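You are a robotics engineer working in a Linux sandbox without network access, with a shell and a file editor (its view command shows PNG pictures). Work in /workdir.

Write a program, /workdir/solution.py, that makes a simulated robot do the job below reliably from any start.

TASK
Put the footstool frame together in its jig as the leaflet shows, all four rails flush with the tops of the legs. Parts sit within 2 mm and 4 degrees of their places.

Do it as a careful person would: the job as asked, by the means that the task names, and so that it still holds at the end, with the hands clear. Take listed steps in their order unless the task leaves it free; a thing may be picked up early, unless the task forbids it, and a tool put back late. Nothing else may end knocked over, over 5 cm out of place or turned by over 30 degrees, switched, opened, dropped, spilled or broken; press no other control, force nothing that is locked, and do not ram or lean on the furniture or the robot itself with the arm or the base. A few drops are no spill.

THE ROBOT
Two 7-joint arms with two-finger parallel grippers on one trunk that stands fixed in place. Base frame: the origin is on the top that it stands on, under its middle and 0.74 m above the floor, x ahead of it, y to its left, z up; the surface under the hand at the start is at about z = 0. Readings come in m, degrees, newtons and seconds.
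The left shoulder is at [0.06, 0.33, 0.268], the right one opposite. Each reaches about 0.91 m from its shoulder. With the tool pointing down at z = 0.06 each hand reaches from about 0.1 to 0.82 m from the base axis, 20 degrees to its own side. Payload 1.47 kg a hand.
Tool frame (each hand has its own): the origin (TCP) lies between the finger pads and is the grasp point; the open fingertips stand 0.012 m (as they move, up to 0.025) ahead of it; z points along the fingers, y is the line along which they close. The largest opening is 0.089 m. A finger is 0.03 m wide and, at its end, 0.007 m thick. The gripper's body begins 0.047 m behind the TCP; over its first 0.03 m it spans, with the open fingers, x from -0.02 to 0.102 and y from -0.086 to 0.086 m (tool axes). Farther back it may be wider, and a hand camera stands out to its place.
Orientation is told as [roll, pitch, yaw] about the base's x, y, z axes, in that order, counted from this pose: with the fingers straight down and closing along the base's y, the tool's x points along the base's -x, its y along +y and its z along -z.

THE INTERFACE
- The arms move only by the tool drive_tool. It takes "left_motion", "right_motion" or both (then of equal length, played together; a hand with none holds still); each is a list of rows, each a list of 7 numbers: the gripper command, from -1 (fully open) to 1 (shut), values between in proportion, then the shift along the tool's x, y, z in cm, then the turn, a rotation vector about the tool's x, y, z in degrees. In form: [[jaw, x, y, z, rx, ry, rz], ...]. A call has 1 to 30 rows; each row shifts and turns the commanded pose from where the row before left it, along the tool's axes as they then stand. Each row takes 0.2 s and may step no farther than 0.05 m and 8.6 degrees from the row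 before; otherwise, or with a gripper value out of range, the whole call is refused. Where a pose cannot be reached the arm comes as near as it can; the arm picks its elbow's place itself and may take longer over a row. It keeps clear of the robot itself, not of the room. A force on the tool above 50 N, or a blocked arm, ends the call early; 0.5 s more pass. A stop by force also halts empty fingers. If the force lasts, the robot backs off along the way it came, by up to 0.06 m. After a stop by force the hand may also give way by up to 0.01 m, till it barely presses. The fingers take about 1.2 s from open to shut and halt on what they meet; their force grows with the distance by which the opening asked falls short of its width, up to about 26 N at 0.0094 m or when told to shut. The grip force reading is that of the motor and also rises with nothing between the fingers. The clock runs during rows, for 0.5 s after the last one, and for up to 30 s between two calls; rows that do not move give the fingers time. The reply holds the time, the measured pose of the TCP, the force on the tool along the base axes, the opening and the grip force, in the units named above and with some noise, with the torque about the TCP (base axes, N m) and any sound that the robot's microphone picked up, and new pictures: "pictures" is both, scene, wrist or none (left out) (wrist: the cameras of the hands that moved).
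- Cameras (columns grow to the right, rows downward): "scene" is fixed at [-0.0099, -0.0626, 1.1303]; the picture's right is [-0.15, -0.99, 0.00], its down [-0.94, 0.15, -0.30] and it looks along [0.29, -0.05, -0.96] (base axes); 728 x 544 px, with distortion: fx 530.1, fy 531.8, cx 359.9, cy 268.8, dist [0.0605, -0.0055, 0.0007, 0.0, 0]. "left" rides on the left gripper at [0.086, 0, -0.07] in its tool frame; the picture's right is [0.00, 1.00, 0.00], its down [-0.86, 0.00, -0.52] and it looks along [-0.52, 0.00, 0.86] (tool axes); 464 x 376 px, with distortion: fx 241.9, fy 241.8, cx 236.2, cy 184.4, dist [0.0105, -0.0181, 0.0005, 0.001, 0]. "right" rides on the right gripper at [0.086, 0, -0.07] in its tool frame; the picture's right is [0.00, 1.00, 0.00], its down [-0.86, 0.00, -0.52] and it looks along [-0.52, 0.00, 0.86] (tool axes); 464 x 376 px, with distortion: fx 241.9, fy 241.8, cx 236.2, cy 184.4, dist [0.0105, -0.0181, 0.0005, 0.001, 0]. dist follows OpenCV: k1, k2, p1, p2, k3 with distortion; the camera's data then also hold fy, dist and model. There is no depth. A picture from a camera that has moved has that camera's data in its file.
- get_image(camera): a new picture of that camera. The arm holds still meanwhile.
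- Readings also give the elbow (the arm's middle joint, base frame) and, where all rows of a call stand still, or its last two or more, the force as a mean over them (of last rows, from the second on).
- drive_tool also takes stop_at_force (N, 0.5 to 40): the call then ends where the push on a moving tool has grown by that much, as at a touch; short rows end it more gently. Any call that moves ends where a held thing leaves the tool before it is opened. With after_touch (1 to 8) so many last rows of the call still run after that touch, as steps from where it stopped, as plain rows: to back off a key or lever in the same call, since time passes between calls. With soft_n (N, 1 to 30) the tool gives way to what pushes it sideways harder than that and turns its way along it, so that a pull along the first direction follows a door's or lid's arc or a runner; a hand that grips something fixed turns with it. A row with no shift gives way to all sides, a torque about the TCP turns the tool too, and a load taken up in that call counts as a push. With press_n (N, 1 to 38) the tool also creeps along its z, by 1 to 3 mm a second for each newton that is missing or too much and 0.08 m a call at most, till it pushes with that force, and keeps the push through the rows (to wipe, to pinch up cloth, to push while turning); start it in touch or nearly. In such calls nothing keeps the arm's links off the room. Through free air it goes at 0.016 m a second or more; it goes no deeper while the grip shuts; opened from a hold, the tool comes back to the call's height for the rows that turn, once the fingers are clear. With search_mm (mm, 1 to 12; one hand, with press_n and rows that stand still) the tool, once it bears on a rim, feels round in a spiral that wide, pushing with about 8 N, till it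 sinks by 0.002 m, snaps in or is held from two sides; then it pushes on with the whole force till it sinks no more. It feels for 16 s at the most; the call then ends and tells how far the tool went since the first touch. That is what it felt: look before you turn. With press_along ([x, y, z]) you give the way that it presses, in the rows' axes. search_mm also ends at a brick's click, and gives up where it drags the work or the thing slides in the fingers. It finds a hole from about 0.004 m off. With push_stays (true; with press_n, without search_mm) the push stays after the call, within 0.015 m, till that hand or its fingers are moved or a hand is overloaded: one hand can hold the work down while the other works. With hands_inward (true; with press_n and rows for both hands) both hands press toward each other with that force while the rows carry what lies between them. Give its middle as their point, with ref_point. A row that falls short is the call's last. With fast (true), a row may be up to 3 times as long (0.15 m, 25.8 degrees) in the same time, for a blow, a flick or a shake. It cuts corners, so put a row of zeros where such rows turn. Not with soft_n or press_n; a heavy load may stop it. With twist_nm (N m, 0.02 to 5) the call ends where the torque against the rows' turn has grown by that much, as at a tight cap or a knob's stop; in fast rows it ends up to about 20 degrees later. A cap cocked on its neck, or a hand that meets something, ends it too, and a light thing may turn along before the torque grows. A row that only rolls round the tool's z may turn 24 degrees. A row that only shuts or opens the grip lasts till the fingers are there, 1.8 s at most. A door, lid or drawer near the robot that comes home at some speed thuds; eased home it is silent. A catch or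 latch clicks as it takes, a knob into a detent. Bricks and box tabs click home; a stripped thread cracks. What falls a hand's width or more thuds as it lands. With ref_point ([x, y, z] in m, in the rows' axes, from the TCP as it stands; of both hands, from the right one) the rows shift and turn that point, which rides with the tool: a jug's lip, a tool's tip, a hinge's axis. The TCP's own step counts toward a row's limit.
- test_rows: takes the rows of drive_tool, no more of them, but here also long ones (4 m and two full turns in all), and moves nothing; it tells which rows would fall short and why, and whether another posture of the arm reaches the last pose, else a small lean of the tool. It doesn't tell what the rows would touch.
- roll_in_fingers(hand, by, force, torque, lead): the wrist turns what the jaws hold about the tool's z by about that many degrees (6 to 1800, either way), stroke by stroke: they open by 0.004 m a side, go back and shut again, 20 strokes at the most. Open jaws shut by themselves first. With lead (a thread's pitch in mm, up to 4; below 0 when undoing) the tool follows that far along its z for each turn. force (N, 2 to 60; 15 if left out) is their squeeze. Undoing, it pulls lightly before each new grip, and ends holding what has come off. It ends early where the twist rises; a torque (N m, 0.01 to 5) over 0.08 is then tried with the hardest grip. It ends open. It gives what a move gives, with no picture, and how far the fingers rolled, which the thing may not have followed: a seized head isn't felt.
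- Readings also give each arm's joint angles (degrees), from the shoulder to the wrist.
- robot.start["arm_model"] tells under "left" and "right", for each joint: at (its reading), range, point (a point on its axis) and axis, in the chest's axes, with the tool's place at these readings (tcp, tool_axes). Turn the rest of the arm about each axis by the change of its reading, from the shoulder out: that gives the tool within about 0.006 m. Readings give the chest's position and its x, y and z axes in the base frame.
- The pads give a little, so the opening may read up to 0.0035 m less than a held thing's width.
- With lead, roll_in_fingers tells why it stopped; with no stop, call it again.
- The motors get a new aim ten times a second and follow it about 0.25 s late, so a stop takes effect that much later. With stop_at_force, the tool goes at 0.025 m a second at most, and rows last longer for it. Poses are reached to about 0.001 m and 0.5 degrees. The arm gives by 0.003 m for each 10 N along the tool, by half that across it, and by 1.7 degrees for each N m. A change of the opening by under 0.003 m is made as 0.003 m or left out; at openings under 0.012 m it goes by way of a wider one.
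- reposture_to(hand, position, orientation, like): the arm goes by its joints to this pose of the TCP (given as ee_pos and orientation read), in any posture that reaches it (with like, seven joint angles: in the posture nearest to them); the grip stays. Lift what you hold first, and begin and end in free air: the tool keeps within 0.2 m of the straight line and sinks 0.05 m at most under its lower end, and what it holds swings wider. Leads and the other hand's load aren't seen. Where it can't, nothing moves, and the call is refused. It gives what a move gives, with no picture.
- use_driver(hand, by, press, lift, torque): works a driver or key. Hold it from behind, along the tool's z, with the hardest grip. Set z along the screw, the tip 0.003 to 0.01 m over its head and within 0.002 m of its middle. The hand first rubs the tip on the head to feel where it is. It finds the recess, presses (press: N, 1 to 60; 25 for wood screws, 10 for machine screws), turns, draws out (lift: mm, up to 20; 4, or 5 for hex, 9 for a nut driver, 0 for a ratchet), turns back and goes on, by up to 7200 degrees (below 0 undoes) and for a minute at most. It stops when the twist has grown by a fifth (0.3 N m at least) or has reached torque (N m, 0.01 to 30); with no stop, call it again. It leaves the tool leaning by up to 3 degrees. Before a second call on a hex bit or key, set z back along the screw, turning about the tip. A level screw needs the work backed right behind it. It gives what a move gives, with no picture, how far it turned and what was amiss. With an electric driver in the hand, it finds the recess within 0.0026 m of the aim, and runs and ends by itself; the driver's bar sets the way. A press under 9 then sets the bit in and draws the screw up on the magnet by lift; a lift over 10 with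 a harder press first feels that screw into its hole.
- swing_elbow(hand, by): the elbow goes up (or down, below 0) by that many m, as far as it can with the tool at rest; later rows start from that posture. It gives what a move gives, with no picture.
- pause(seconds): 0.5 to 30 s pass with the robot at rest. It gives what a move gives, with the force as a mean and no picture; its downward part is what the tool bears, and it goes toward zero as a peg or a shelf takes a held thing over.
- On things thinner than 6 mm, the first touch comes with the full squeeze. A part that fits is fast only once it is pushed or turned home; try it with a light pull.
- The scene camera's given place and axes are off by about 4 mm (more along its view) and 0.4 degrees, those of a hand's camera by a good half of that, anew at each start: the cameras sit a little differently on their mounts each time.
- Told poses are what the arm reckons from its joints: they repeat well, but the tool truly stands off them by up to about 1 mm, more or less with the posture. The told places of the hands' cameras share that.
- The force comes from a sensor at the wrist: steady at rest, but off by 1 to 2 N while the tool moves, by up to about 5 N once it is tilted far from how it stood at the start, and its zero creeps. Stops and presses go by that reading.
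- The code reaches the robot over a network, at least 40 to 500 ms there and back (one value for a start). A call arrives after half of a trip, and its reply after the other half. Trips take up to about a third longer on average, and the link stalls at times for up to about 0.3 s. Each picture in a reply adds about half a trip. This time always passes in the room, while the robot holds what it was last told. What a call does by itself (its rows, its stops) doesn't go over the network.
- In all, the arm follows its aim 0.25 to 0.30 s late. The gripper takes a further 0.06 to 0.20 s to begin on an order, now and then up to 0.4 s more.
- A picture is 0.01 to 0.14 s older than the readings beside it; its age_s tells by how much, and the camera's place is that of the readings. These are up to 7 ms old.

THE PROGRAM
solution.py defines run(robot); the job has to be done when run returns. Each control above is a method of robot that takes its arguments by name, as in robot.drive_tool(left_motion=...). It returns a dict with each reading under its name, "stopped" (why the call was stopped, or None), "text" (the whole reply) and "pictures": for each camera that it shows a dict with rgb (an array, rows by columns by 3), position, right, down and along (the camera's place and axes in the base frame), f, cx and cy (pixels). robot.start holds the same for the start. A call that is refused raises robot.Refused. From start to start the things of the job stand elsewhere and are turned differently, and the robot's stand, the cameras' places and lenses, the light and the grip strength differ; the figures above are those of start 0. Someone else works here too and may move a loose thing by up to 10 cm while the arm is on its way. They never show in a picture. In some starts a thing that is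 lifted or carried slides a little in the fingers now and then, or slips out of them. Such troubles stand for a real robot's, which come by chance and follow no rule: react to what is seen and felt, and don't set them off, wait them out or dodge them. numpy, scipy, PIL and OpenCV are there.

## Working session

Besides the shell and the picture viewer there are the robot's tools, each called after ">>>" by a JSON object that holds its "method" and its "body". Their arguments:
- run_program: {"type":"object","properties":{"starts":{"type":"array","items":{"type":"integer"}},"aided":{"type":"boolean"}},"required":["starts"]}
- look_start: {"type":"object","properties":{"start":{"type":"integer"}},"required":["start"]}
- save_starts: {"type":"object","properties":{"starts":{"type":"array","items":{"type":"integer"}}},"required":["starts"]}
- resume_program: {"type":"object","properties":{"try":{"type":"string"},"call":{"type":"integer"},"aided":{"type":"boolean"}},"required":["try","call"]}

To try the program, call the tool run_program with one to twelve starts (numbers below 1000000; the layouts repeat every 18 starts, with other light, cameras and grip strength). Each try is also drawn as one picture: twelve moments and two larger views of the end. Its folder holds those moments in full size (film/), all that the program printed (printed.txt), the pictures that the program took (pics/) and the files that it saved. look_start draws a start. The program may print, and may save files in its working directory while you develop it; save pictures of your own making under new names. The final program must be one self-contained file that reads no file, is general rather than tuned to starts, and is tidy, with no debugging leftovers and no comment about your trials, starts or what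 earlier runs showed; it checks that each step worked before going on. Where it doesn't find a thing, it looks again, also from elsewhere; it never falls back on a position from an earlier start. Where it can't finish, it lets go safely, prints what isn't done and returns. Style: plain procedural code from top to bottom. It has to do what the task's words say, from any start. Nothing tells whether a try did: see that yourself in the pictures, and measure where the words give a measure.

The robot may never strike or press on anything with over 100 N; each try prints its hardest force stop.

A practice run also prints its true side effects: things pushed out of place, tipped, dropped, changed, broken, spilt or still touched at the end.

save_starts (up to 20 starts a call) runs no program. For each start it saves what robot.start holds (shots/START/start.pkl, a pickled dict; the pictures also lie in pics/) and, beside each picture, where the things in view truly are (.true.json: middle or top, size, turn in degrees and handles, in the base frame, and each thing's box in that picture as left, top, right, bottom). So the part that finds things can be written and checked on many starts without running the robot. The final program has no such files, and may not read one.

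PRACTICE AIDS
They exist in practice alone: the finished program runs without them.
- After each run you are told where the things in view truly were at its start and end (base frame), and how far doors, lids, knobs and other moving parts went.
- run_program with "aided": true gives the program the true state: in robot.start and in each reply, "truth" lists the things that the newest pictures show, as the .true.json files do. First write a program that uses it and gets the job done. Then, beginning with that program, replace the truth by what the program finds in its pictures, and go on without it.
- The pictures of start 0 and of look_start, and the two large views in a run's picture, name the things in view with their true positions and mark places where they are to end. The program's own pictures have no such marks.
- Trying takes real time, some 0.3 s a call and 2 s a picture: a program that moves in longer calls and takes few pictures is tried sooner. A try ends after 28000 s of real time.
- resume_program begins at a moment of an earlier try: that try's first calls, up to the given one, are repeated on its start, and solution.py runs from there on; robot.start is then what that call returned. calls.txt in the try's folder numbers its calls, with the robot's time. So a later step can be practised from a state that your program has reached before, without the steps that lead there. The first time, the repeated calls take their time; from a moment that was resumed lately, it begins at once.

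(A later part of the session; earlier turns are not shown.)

>>> {"method": "run_program", "body": {"starts": [348,349,350,351,352,353,354,355,356,357,358,359]}}

```text
start 348: the program ran to its end; ended at 705 s after 516 calls; force stops 0; side effects: none; picture: runs/033_start348/film.png
truly, at the start (base frame, m): slotted leg middle [0.361, 0.348, 0.075], turned -176.0 degrees; slotted leg middle [0.499, 0.4, 0.075], turned -136.0 degrees; slotted leg middle [0.301, 0.223, 0.075], turned 82.0 degrees; long oak rail middle [0.349, -0.181, 0.018], turned -172.0 degrees; short walnut rail middle [0.227, -0.25, 0.018], turned -3.0 degrees; long oak rail middle [0.336, -0.437, 0.018], turned -6.0 degrees; short walnut rail middle [0.304, -0.328, 0.018], turned 7.0 degrees; footstool leaflet middle [0.614, -0.028, 0.133], turned -93.0 degrees
truly, at the end (base frame, m): slotted leg middle [0.405, 0.155, 0.087], turned -180.0 degrees; slotted leg middle [0.255, 0.155, 0.087], turned 90.0 degrees; slotted leg middle [0.405, -0.055, 0.087], turned 0.0 degrees; slotted leg middle [0.255, -0.055, 0.087], turned 0.0 degrees; long oak rail middle [0.255, 0.05, 0.144], turned -90.0 degrees; short walnut rail middle [0.331, 0.155, 0.144], turned 0.0 degrees; long oak rail middle [0.405, 0.051, 0.144], turned 90.0 degrees; short walnut rail middle [0.331, -0.055, 0.144], turned 0.0 degrees
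The frame is together in its jig.

start 349: the program ran to its end; ended at 824 s after 529 calls; force stops 0; side effects: none; picture: runs/033_start349/film.png
truly, at the start (base frame, m): slotted leg middle [0.124, 0.169, 0.075], turned 92.0 degrees; slotted leg middle [0.262, 0.271, 0.075], turned -152.0 degrees; slotted leg middle [0.403, 0.309, 0.075], turned -122.0 degrees; slotted leg middle [0.24, 0.359, 0.075], turned -150.0 degrees; long oak rail middle [0.277, -0.156, 0.018], turned 178.0 degrees; short walnut rail middle [0.316, -0.263, 0.018], turned 3.0 degrees; long oak rail middle [0.234, -0.211, 0.018], turned -7.0 degrees; short walnut rail middle [0.334, -0.328, 0.018], turned 11.0 degrees; footstool leaflet middle [0.624, -0.006, 0.133], turned -92.0 degrees
truly, at the end (base frame, m): slotted leg middle [0.255, -0.055, 0.087], turned 90.0 degrees; slotted leg middle [0.405, 0.155, 0.087], turned -90.0 degrees; slotted leg middle [0.405, -0.055, 0.087], turned -180.0 degrees; slotted leg middle [0.255, 0.155, 0.087], turned 90.0 degrees; long oak rail middle [0.405, 0.05, 0.144], turned 90.0 degrees; short walnut rail middle [0.33, 0.155, 0.144], turned 0.0 degrees; long oak rail middle [0.255, 0.05, 0.144], turned -90.0 degrees; short walnut rail middle [0.33, -0.055, 0.144], turned 0.0 degrees
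The frame is together in its jig.

start 350: the program ran to its end; ended at 745 s after 557 calls; force stops 0; side effects: none; picture: runs/033_start350/film.png
truly, at the start (base frame, m): slotted leg middle [0.112, 0.142, 0.075], turned -134.0 degrees; slotted leg middle [0.554, 0.216, 0.075], turned -171.0 degrees; slotted leg middle [0.147, 0.214, 0.075], turned -128.0 degrees; slotted leg middle [0.34, 0.188, 0.075], turned 102.0 degrees; long oak rail middle [0.155, -0.051, 0.018], turned 82.0 degrees; short walnut rail middle [0.313, -0.513, 0.018], turned -177.0 degrees; long oak rail middle [0.304, -0.301, 0.018], turned 162.0 degrees; short walnut rail middle [0.164, -0.416, 0.018], turned 12.0 degrees; footstool leaflet middle [0.583, -0.057, 0.133], turned -100.0 degrees
truly, at the end (base frame, m): slotted leg middle [0.405, 0.055, 0.087], turned -180.0 degrees; slotted leg middle [0.255, -0.155, 0.087], turned 90.0 degrees; slotted leg middle [0.255, 0.055, 0.087], turned -180.0 degrees; slotted leg middle [0.405, -0.155, 0.087], turned 0.0 degrees; long oak rail middle [0.255, -0.05, 0.144], turned 90.0 degrees; short walnut rail middle [0.33, 0.055, 0.144], turned -180.0 degrees; long oak rail middle [0.405, -0.049, 0.144], turned -90.0 degrees; short walnut rail middle [0.331, -0.154, 0.144], turned 0.0 degrees
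The frame is together in its jig.

start 351: the program ran to its end; ended at 794 s after 550 calls; force stops 0; side effects: none; picture: runs/033_start351/film.png
truly, at the start (base frame, m): slotted leg middle [0.292, 0.153, 0.075], turned -100.0 degrees; slotted leg middle [0.356, 0.122, 0.075], turned -96.0 degrees; slotted leg middle [0.427, 0.231, 0.075], turned 79.0 degrees; long oak rail middle [0.362, -0.292, 0.018], turned -1.0 degrees; short walnut rail middle [0.324, -0.401, 0.018], turned -172.0 degrees; long oak rail middle [0.394, -0.343, 0.018], turned 5.0 degrees; short walnut rail middle [0.281, -0.541, 0.018], turned 158.0 degrees; footstool leaflet middle [0.578, -0.018, 0.133], turned -94.0 degrees
truly, at the end (base frame, m): slotted leg middle [0.255, 0.005, 0.087], turned -90.0 degrees; slotted leg middle [0.405, -0.205, 0.087], turned 0.0 degrees; slotted leg middle [0.255, -0.205, 0.087], turned 180.0 degrees; slotted leg middle [0.405, 0.005, 0.087], turned 90.0 degrees; long oak rail middle [0.405, -0.1, 0.144], turned 90.0 degrees; short walnut rail middle [0.33, 0.005, 0.144], turned 180.0 degrees; long oak rail middle [0.255, -0.1, 0.144], turned 90.0 degrees; short walnut rail middle [0.33, -0.205, 0.144], turned 180.0 degrees
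The frame is together in its jig.

start 352: the program ran to its end; ended at 944 s after 635 calls; force stops 0; side effects: none; picture: runs/033_start352/film.png
truly, at the start (base frame, m): slotted leg middle [0.353, 0.473, 0.075], turned 59.0 degrees; slotted leg middle [0.276, 0.384, 0.075], turned 125.0 degrees; slotted leg middle [0.404, 0.404, 0.075], turned -99.0 degrees; slotted leg middle [0.225, 0.228, 0.075], turned -63.0 degrees; long oak rail middle [0.422, -0.185, 0.018], turned -176.0 degrees; short walnut rail middle [0.226, -0.249, 0.018], turned 2.0 degrees; long oak rail middle [0.28, -0.13, 0.018], turned 179.0 degrees; short walnut rail middle [0.319, -0.34, 0.018], turned 152.0 degrees; footstool leaflet middle [0.574, 0.143, 0.133], turned -82.0 degrees
truly, at the end (base frame, m): slotted leg middle [0.405, 0.155, 0.087], turned 0.0 degrees; slotted leg middle [0.255, 0.155, 0.087], turned 0.0 degrees; slotted leg middle [0.255, -0.055, 0.087], turned -180.0 degrees; slotted leg middle [0.405, -0.055, 0.087], turned -180.0 degrees; long oak rail middle [0.255, 0.049, 0.144], turned -90.0 degrees; short walnut rail middle [0.331, 0.155, 0.144], turned 0.0 degrees; long oak rail middle [0.405, 0.05, 0.144], turned -90.0 degrees; short walnut rail middle [0.33, -0.055, 0.144], turned -180.0 degrees
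The frame is together in its jig.

start 353: the program ran to its end; ended at 794 s after 550 calls; force stops 0; side effects: none; picture: runs/033_start353/film.png
truly, at the start (base frame, m): slotted leg middle [0.25, 0.228, 0.075], turned 95.0 degrees; slotted leg middle [0.34, 0.191, 0.075], turned -4.0 degrees; slotted leg middle [0.461, 0.116, 0.075], turned 168.0 degrees; slotted leg middle [0.296, 0.054, 0.075], turned -69.0 degrees; long oak rail middle [0.312, -0.361, 0.018], turned 0.0 degrees; short walnut rail middle [0.351, -0.458, 0.018], turned -2.0 degrees; long oak rail middle [0.316, -0.427, 0.018], turned 0.0 degrees; short walnut rail middle [0.173, -0.603, 0.018], turned 114.0 degrees; footstool leaflet middle [0.599, -0.173, 0.133], turned -93.0 degrees
truly, at the end (base frame, m): slotted leg middle [0.255, -0.045, 0.087], turned 90.0 degrees; slotted leg middle [0.405, -0.045, 0.087], turned -90.0 degrees; slotted leg middle [0.255, -0.255, 0.087], turned 90.0 degrees; slotted leg middle [0.405, -0.254, 0.087], turned -90.0 degrees; long oak rail middle [0.405, -0.149, 0.144], turned 90.0 degrees; short walnut rail middle [0.33, -0.045, 0.144], turned 0.0 degrees; long oak rail middle [0.255, -0.15, 0.144], turned 90.0 degrees; short walnut rail middle [0.331, -0.255, 0.144], turned -180.0 degrees
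The frame is together in its jig.

start 354: the program ran to its end; ended at 1145 s after 668 calls; force stops 0; side effects: none; picture: runs/033_start354/film.png
truly, at the start (base frame, m): slotted leg middle [0.208, 0.454, 0.075], turned -130.0 degrees; slotted leg middle [0.441, 0.558, 0.075], turned -37.0 degrees; slotted leg middle [0.232, 0.569, 0.075], turned -69.0 degrees; slotted leg middle [0.333, 0.577, 0.075], turned -113.0 degrees; long oak rail middle [0.253, 0.037, 0.018], turned -1.0 degrees; short walnut rail middle [0.298, -0.104, 0.018], turned -177.0 degrees; long oak rail middle [0.275, -0.037, 0.018], turned -8.0 degrees; short walnut rail middle [0.119, -0.161, 0.018], turned 13.0 degrees; footstool leaflet middle [0.609, 0.262, 0.133], turned -93.0 degrees
truly, at the end (base frame, m): slotted leg middle [0.255, 0.145, 0.087], turned 90.0 degrees; slotted leg middle [0.405, 0.145, 0.087], turned 0.0 degrees; slotted leg middle [0.255, 0.355, 0.087], turned -90.0 degrees; slotted leg middle [0.405, 0.355, 0.087], turned -90.0 degrees; long oak rail middle [0.405, 0.25, 0.144], turned -90.0 degrees; short walnut rail middle [0.33, 0.355, 0.144], turned 180.0 degrees; long oak rail middle [0.255, 0.25, 0.144], turned -90.0 degrees; short walnut rail middle [0.33, 0.145, 0.144], turned -180.0 degrees; new spindle middle [0.295, -0.64, 0.075], turned -90.0 degrees; split spindle middle [0.345, -0.64, 0.075], turned -90.0 degrees; spindle holder middle [0.32, -0.64, 0.015], turned -90.0 degrees
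The frame is together in its jig.

start 355: the program ran to its end; ended at 954 s after 709 calls; force stops 0; side effects: none; picture: runs/033_start355/film.png
truly, at the start (base frame, m): slotted leg middle [0.51, 0.419, 0.075], turned 92.0 degrees; slotted leg middle [0.142, 0.097, 0.075], turned -56.0 degrees; slotted leg middle [0.198, 0.283, 0.075], turned -11.0 degrees; slotted leg middle [0.268, 0.498, 0.075], turned 72.0 degrees; long oak rail middle [0.191, -0.132, 0.018], turned -31.0 degrees; short walnut rail middle [0.423, -0.281, 0.018], turned 0.0 degrees; long oak rail middle [0.296, -0.24, 0.018], turned -179.0 degrees; short walnut rail middle [0.37, -0.358, 0.018], turned 5.0 degrees; footstool leaflet middle [0.584, -0.015, 0.133], turned -96.0 degrees
truly, at the end (base frame, m): slotted leg middle [0.405, 0.155, 0.087], turned 90.0 degrees; slotted leg middle [0.405, -0.055, 0.087], turned -90.0 degrees; slotted leg middle [0.255, -0.055, 0.087], turned -90.0 degrees; slotted leg middle [0.255, 0.155, 0.087], turned -90.0 degrees; long oak rail middle [0.255, 0.05, 0.144], turned -90.0 degrees; short walnut rail middle [0.331, 0.155, 0.144], turned 0.0 degrees; long oak rail middle [0.405, 0.05, 0.144], turned -90.0 degrees; short walnut rail middle [0.33, -0.055, 0.144], turned 180.0 degrees
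The frame is together in its jig.

start 356: the program ran to its end; ended at 819 s after 562 calls; force stops 0; side effects: none; picture: runs/033_start356/film.png
truly, at the start (base frame, m): slotted leg middle [0.081, 0.192, 0.075], turned 77.0 degrees; slotted leg middle [0.426, 0.151, 0.075], turned -150.0 degrees; slotted leg middle [0.406, 0.238, 0.075], turned -91.0 degrees; slotted leg middle [0.321, 0.217, 0.075], turned -87.0 degrees; long oak rail middle [0.197, -0.235, 0.018], turned 174.0 degrees; short walnut rail middle [0.344, -0.358, 0.018], turned -7.0 degrees; long oak rail middle [0.383, -0.302, 0.018], turned -2.0 degrees; short walnut rail middle [0.362, -0.504, 0.018], turned 76.0 degrees; footstool leaflet middle [0.589, 0.078, 0.133], turned -90.0 degrees
truly, at the end (base frame, m): slotted leg middle [0.255, 0.055, 0.087], turned 90.0 degrees; slotted leg middle [0.255, -0.155, 0.087], turned -180.0 degrees; slotted leg middle [0.405, -0.155, 0.087], turned -180.0 degrees; slotted leg middle [0.405, 0.055, 0.087], turned -90.0 degrees; long oak rail middle [0.405, -0.05, 0.144], turned 90.0 degrees; short walnut rail middle [0.33, 0.055, 0.144], turned 0.0 degrees; long oak rail middle [0.255, -0.05, 0.144], turned 90.0 degrees; short walnut rail middle [0.33, -0.155, 0.144], turned -180.0 degrees
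The frame is together in its jig.

start 357: the program ran to its end; ended at 957 s after 558 calls; force stops 0; side effects: none; picture: runs/033_start357/film.png
truly, at the start (base frame, m): slotted leg middle [0.177, 0.163, 0.075], turned -51.0 degrees; slotted leg middle [0.358, 0.362, 0.075], turned 150.0 degrees; slotted leg middle [0.425, 0.383, 0.075], turned -94.0 degrees; slotted leg middle [0.151, 0.548, 0.075], turned 79.0 degrees; long oak rail middle [0.358, -0.05, 0.018], turned -168.0 degrees; short walnut rail middle [0.472, -0.196, 0.018], turned 6.0 degrees; long oak rail middle [0.383, -0.121, 0.018], turned -3.0 degrees; short walnut rail middle [0.196, -0.224, 0.018], turned -19.0 degrees; footstool leaflet middle [0.605, 0.23, 0.133], turned -94.0 degrees
truly, at the end (base frame, m): slotted leg middle [0.255, 0.045, 0.087], turned -90.0 degrees; slotted leg middle [0.405, 0.255, 0.087], turned -180.0 degrees; slotted leg middle [0.405, 0.045, 0.087], turned -90.0 degrees; slotted leg middle [0.255, 0.255, 0.087], turned 0.0 degrees; long oak rail middle [0.255, 0.15, 0.144], turned -90.0 degrees; short walnut rail middle [0.331, 0.255, 0.144], turned 0.0 degrees; long oak rail middle [0.405, 0.15, 0.144], turned 90.0 degrees; short walnut rail middle [0.33, 0.045, 0.144], turned 0.0 degrees; new spindle middle [0.295, -0.74, 0.075], turned -90.0 degrees
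The frame is together in its jig.

start 358: the program ran to its end; ended at 833 s after 598 calls; force stops 0; side effects: none; picture: runs/033_start358/film.png
truly, at the start (base frame, m): slotted leg middle [0.334, 0.276, 0.075], turned 173.0 degrees; slotted leg middle [0.251, 0.365, 0.075], turned 88.0 degrees; slotted leg middle [0.205, 0.298, 0.075], turned -120.0 degrees; slotted leg middle [0.419, 0.282, 0.075], turned 41.0 degrees; long oak rail middle [0.35, -0.14, 0.018], turned -1.0 degrees; short walnut rail middle [0.309, -0.262, 0.018], turned -10.0 degrees; long oak rail middle [0.357, -0.203, 0.018], turned 3.0 degrees; short walnut rail middle [0.431, -0.425, 0.018], turned 161.0 degrees; footstool leaflet middle [0.6, 0.167, 0.133], turned -95.0 degrees
truly, at the end (base frame, m): slotted leg middle [0.255, -0.055, 0.087], turned 90.0 degrees; slotted leg middle [0.405, 0.155, 0.087], turned 90.0 degrees; slotted leg middle [0.255, 0.155, 0.087], turned 180.0 degrees; slotted leg middle [0.405, -0.055, 0.087], turned 90.0 degrees; long oak rail middle [0.405, 0.05, 0.144], turned 90.0 degrees; short walnut rail middle [0.33, 0.155, 0.144], turned 0.0 degrees; long oak rail middle [0.255, 0.051, 0.144], turned 90.0 degrees; short walnut rail middle [0.33, -0.055, 0.144], turned -180.0 degrees
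The frame is together in its jig.

start 359: the program ran to its end; ended at 781 s after 583 calls; force stops 0; side effects: none; picture: runs/033_start359/film.png
truly, at the start (base frame, m): slotted leg middle [0.303, 0.297, 0.075], turned -154.0 degrees; slotted leg middle [0.266, 0.173, 0.075], turned 143.0 degrees; slotted leg middle [0.21, 0.329, 0.075], turned 169.0 degrees; slotted leg middle [0.455, 0.235, 0.075], turned -52.0 degrees; long oak rail middle [0.103, -0.105, 0.018], turned -84.0 degrees; short walnut rail middle [0.16, -0.425, 0.006], turned -5.0 degrees; long oak rail middle [0.275, -0.297, 0.018], turned -15.0 degrees; short walnut rail middle [0.425, -0.442, 0.018], turned 51.0 degrees; footstool leaflet middle [0.602, -0.04, 0.133], turned -91.0 degrees
truly, at the end (base frame, m): slotted leg middle [0.405, 0.055, 0.087], turned -180.0 degrees; slotted leg middle [0.405, -0.155, 0.087], turned 90.0 degrees; slotted leg middle [0.255, 0.055, 0.087], turned 90.0 degrees; slotted leg middle [0.255, -0.155, 0.087], turned -90.0 degrees; long oak rail middle [0.255, -0.05, 0.144], turned 90.0 degrees; short walnut rail middle [0.33, -0.155, 0.144], turned -180.0 degrees; long oak rail middle [0.405, -0.05, 0.144], turned 90.0 degrees; short walnut rail middle [0.33, 0.055, 0.144], turned 0.0 degrees
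The frame is together in its jig.
```

```bash
cd /workdir; cat > q8.py <<'E'
import sys,glob,cv2,json,numpy as np
rows=[]
for run in sorted(glob.glob('runs/03[13]_start*')):
    T={int(l.split()[0]):float(l.split()[1]) for l in open(f'{run}/calls.txt')}
    fs=sorted(((int(f.split('/')[-1].split('_')[0]),f) for f in glob.glob(f'{run}/pics/*.png')))
    fs=[(n,f,json.load(open(f[:-4]+'.json'))['position'][2]>0.395) for n,f in fs if n in T]
    starts=[i for i in range(1,len(fs)-4) if not fs[i-1][2] and all(x[2] for x in fs[i:i+5])]
    mid=[i for i in starts if sum(not x[2] for x in fs[i:])>3]
    print(run[-3:],len(fs),[round(T[fs[i][0]]) for i in mid])
    if run[-3:]=='340': continue
    for i in mid:
        row=[]
        for n,f,_ in fs[max(0,i-7):i]:
            im=cv2.resize(cv2.imread(f),(260,210),interpolation=cv2.INTER_AREA)
            cv2.putText(im,f"{run[-3:]} {T[n]:.0f} {f.split('_')[-1][0]}",(3,14),0,.5,(0,255,255),2); row.append(im)
        rows.append(np.hstack(row))
cv2.imwrite('tmp/q8.png',np.vstack(rows))
E
python q8.py
```

```text
336 138 [251, 767, 978]
337 101 []
338 96 []
339 89 []
340 160 [819, 971, 1144]
341 101 []
342 91 []
343 88 []
344 88 []
345 96 []
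346 89 []
347 98 []
348 90 []
349 94 []
350 98 []
351 96 []
352 111 [174]
353 98 []
354 116 [842]
355 122 [540, 732]
356 99 []
357 100 []
358 107 []
359 102 []
```

View /workdir/tmp/q8.png

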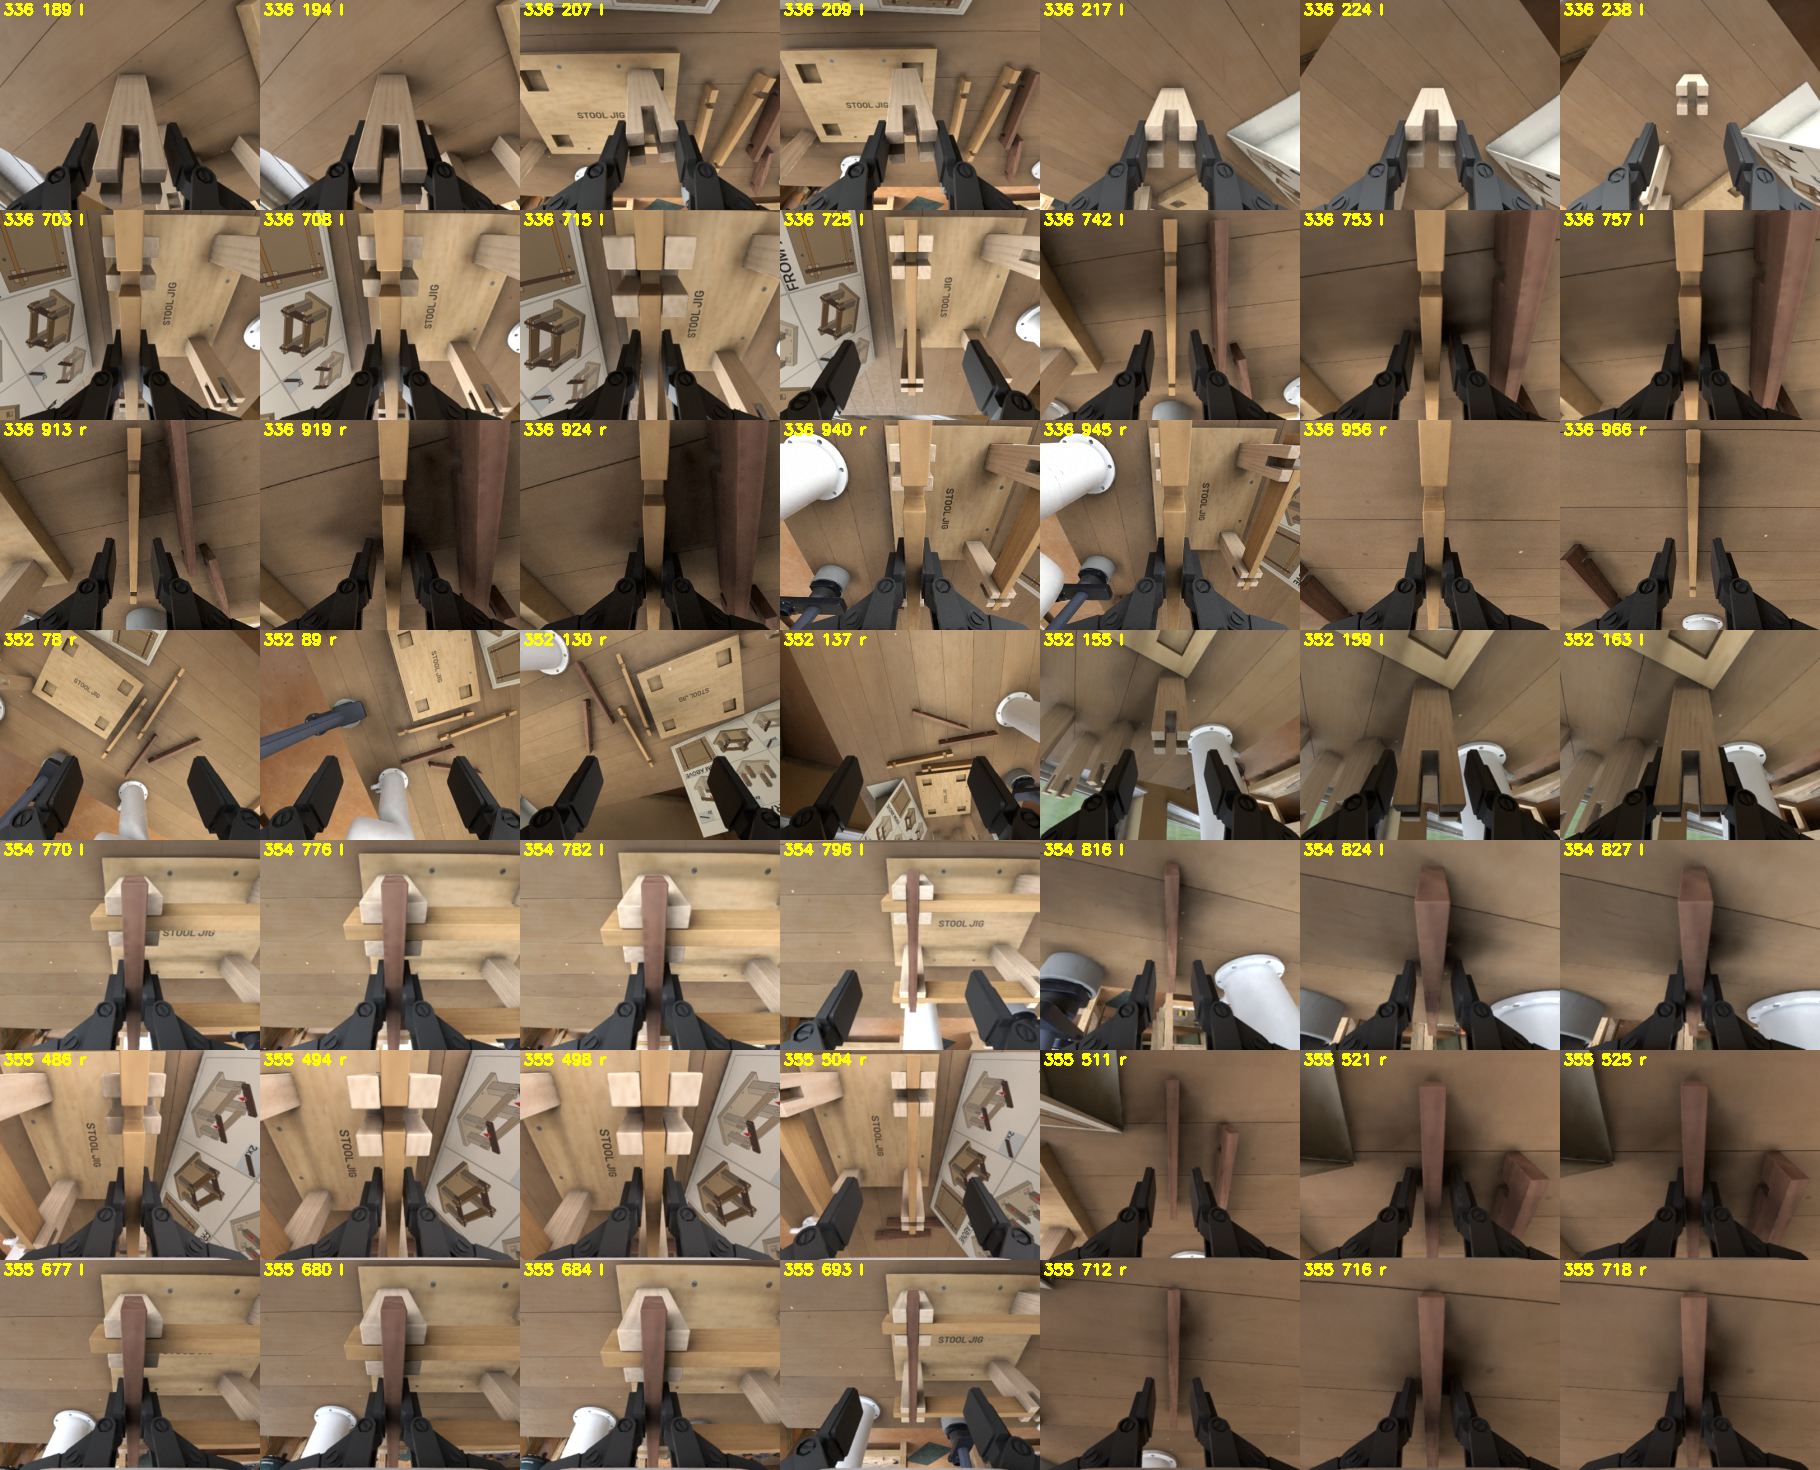

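```bash
cd /workdir && ls -l --time-style=full-iso solution.py && wc -l solution.py && python3 -c "import ast;t=ast.parse(open('solution.py').read());print('parses; run defined:',any(isinstance(n,ast.FunctionDef) and n.name=='run' for n in t.body))" && echo '--- file access / truth / debug leftovers:' && grep -nE "open\(|imwrite|imread|np\.(load|save)|pickle|truth|DEBUG" solution.py; echo '--- run folders:'; ls -dt --time-style=full-iso -l */ | head -12; echo '--- copies:'; md5sum solution.py; find . -name 'solution*.py' -not -path './solution.py' -printf '%T@ %p\n' | sort -n | tail -4 | cut -d' ' -f2 | xargs -r md5sum
```

```text
-rw-r--r-- 1 agent agent 99107 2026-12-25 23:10:19.512652314 +0000 solution.py
1982 solution.py
parses; run defined: True
--- file access / truth / debug leftovers:
--- run folders:
drwxr-xr-x   5 agent agent 4096 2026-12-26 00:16:16.470993946 +0000 tmp/
drwxr-xr-x 153 agent agent 4096 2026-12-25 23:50:02.171064646 +0000 runs/
drwxr-xr-x  28 agent agent 4096 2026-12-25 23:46:42.287073623 +0000 shots/
drwxr-xr-x   2 agent agent 4096 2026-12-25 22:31:49.296292789 +0000 src_bak_027/
drwxr-xr-x   2 agent agent 4096 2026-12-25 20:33:56.057278638 +0000 src/
drwxr-xr-x   2 agent agent 4096 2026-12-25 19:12:04.304238595 +0000 src_bak_022/
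drwxr-xr-x   2 agent agent 4096 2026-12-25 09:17:21.073416125 +0000 pics/
drwxr-xr-x   3 agent agent 4096 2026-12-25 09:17:21.065329092 +0000 start0/
--- copies:
e31961bed43a6a07d85508e44f74337b  solution.py
e31961bed43a6a07d85508e44f74337b  ./runs/033_start357/solution.py
e31961bed43a6a07d85508e44f74337b  ./runs/033_start359/solution.py
e31961bed43a6a07d85508e44f74337b  ./runs/033_start350/solution.py
e31961bed43a6a07d85508e44f74337b  ./runs/033_start349/solution.py
```

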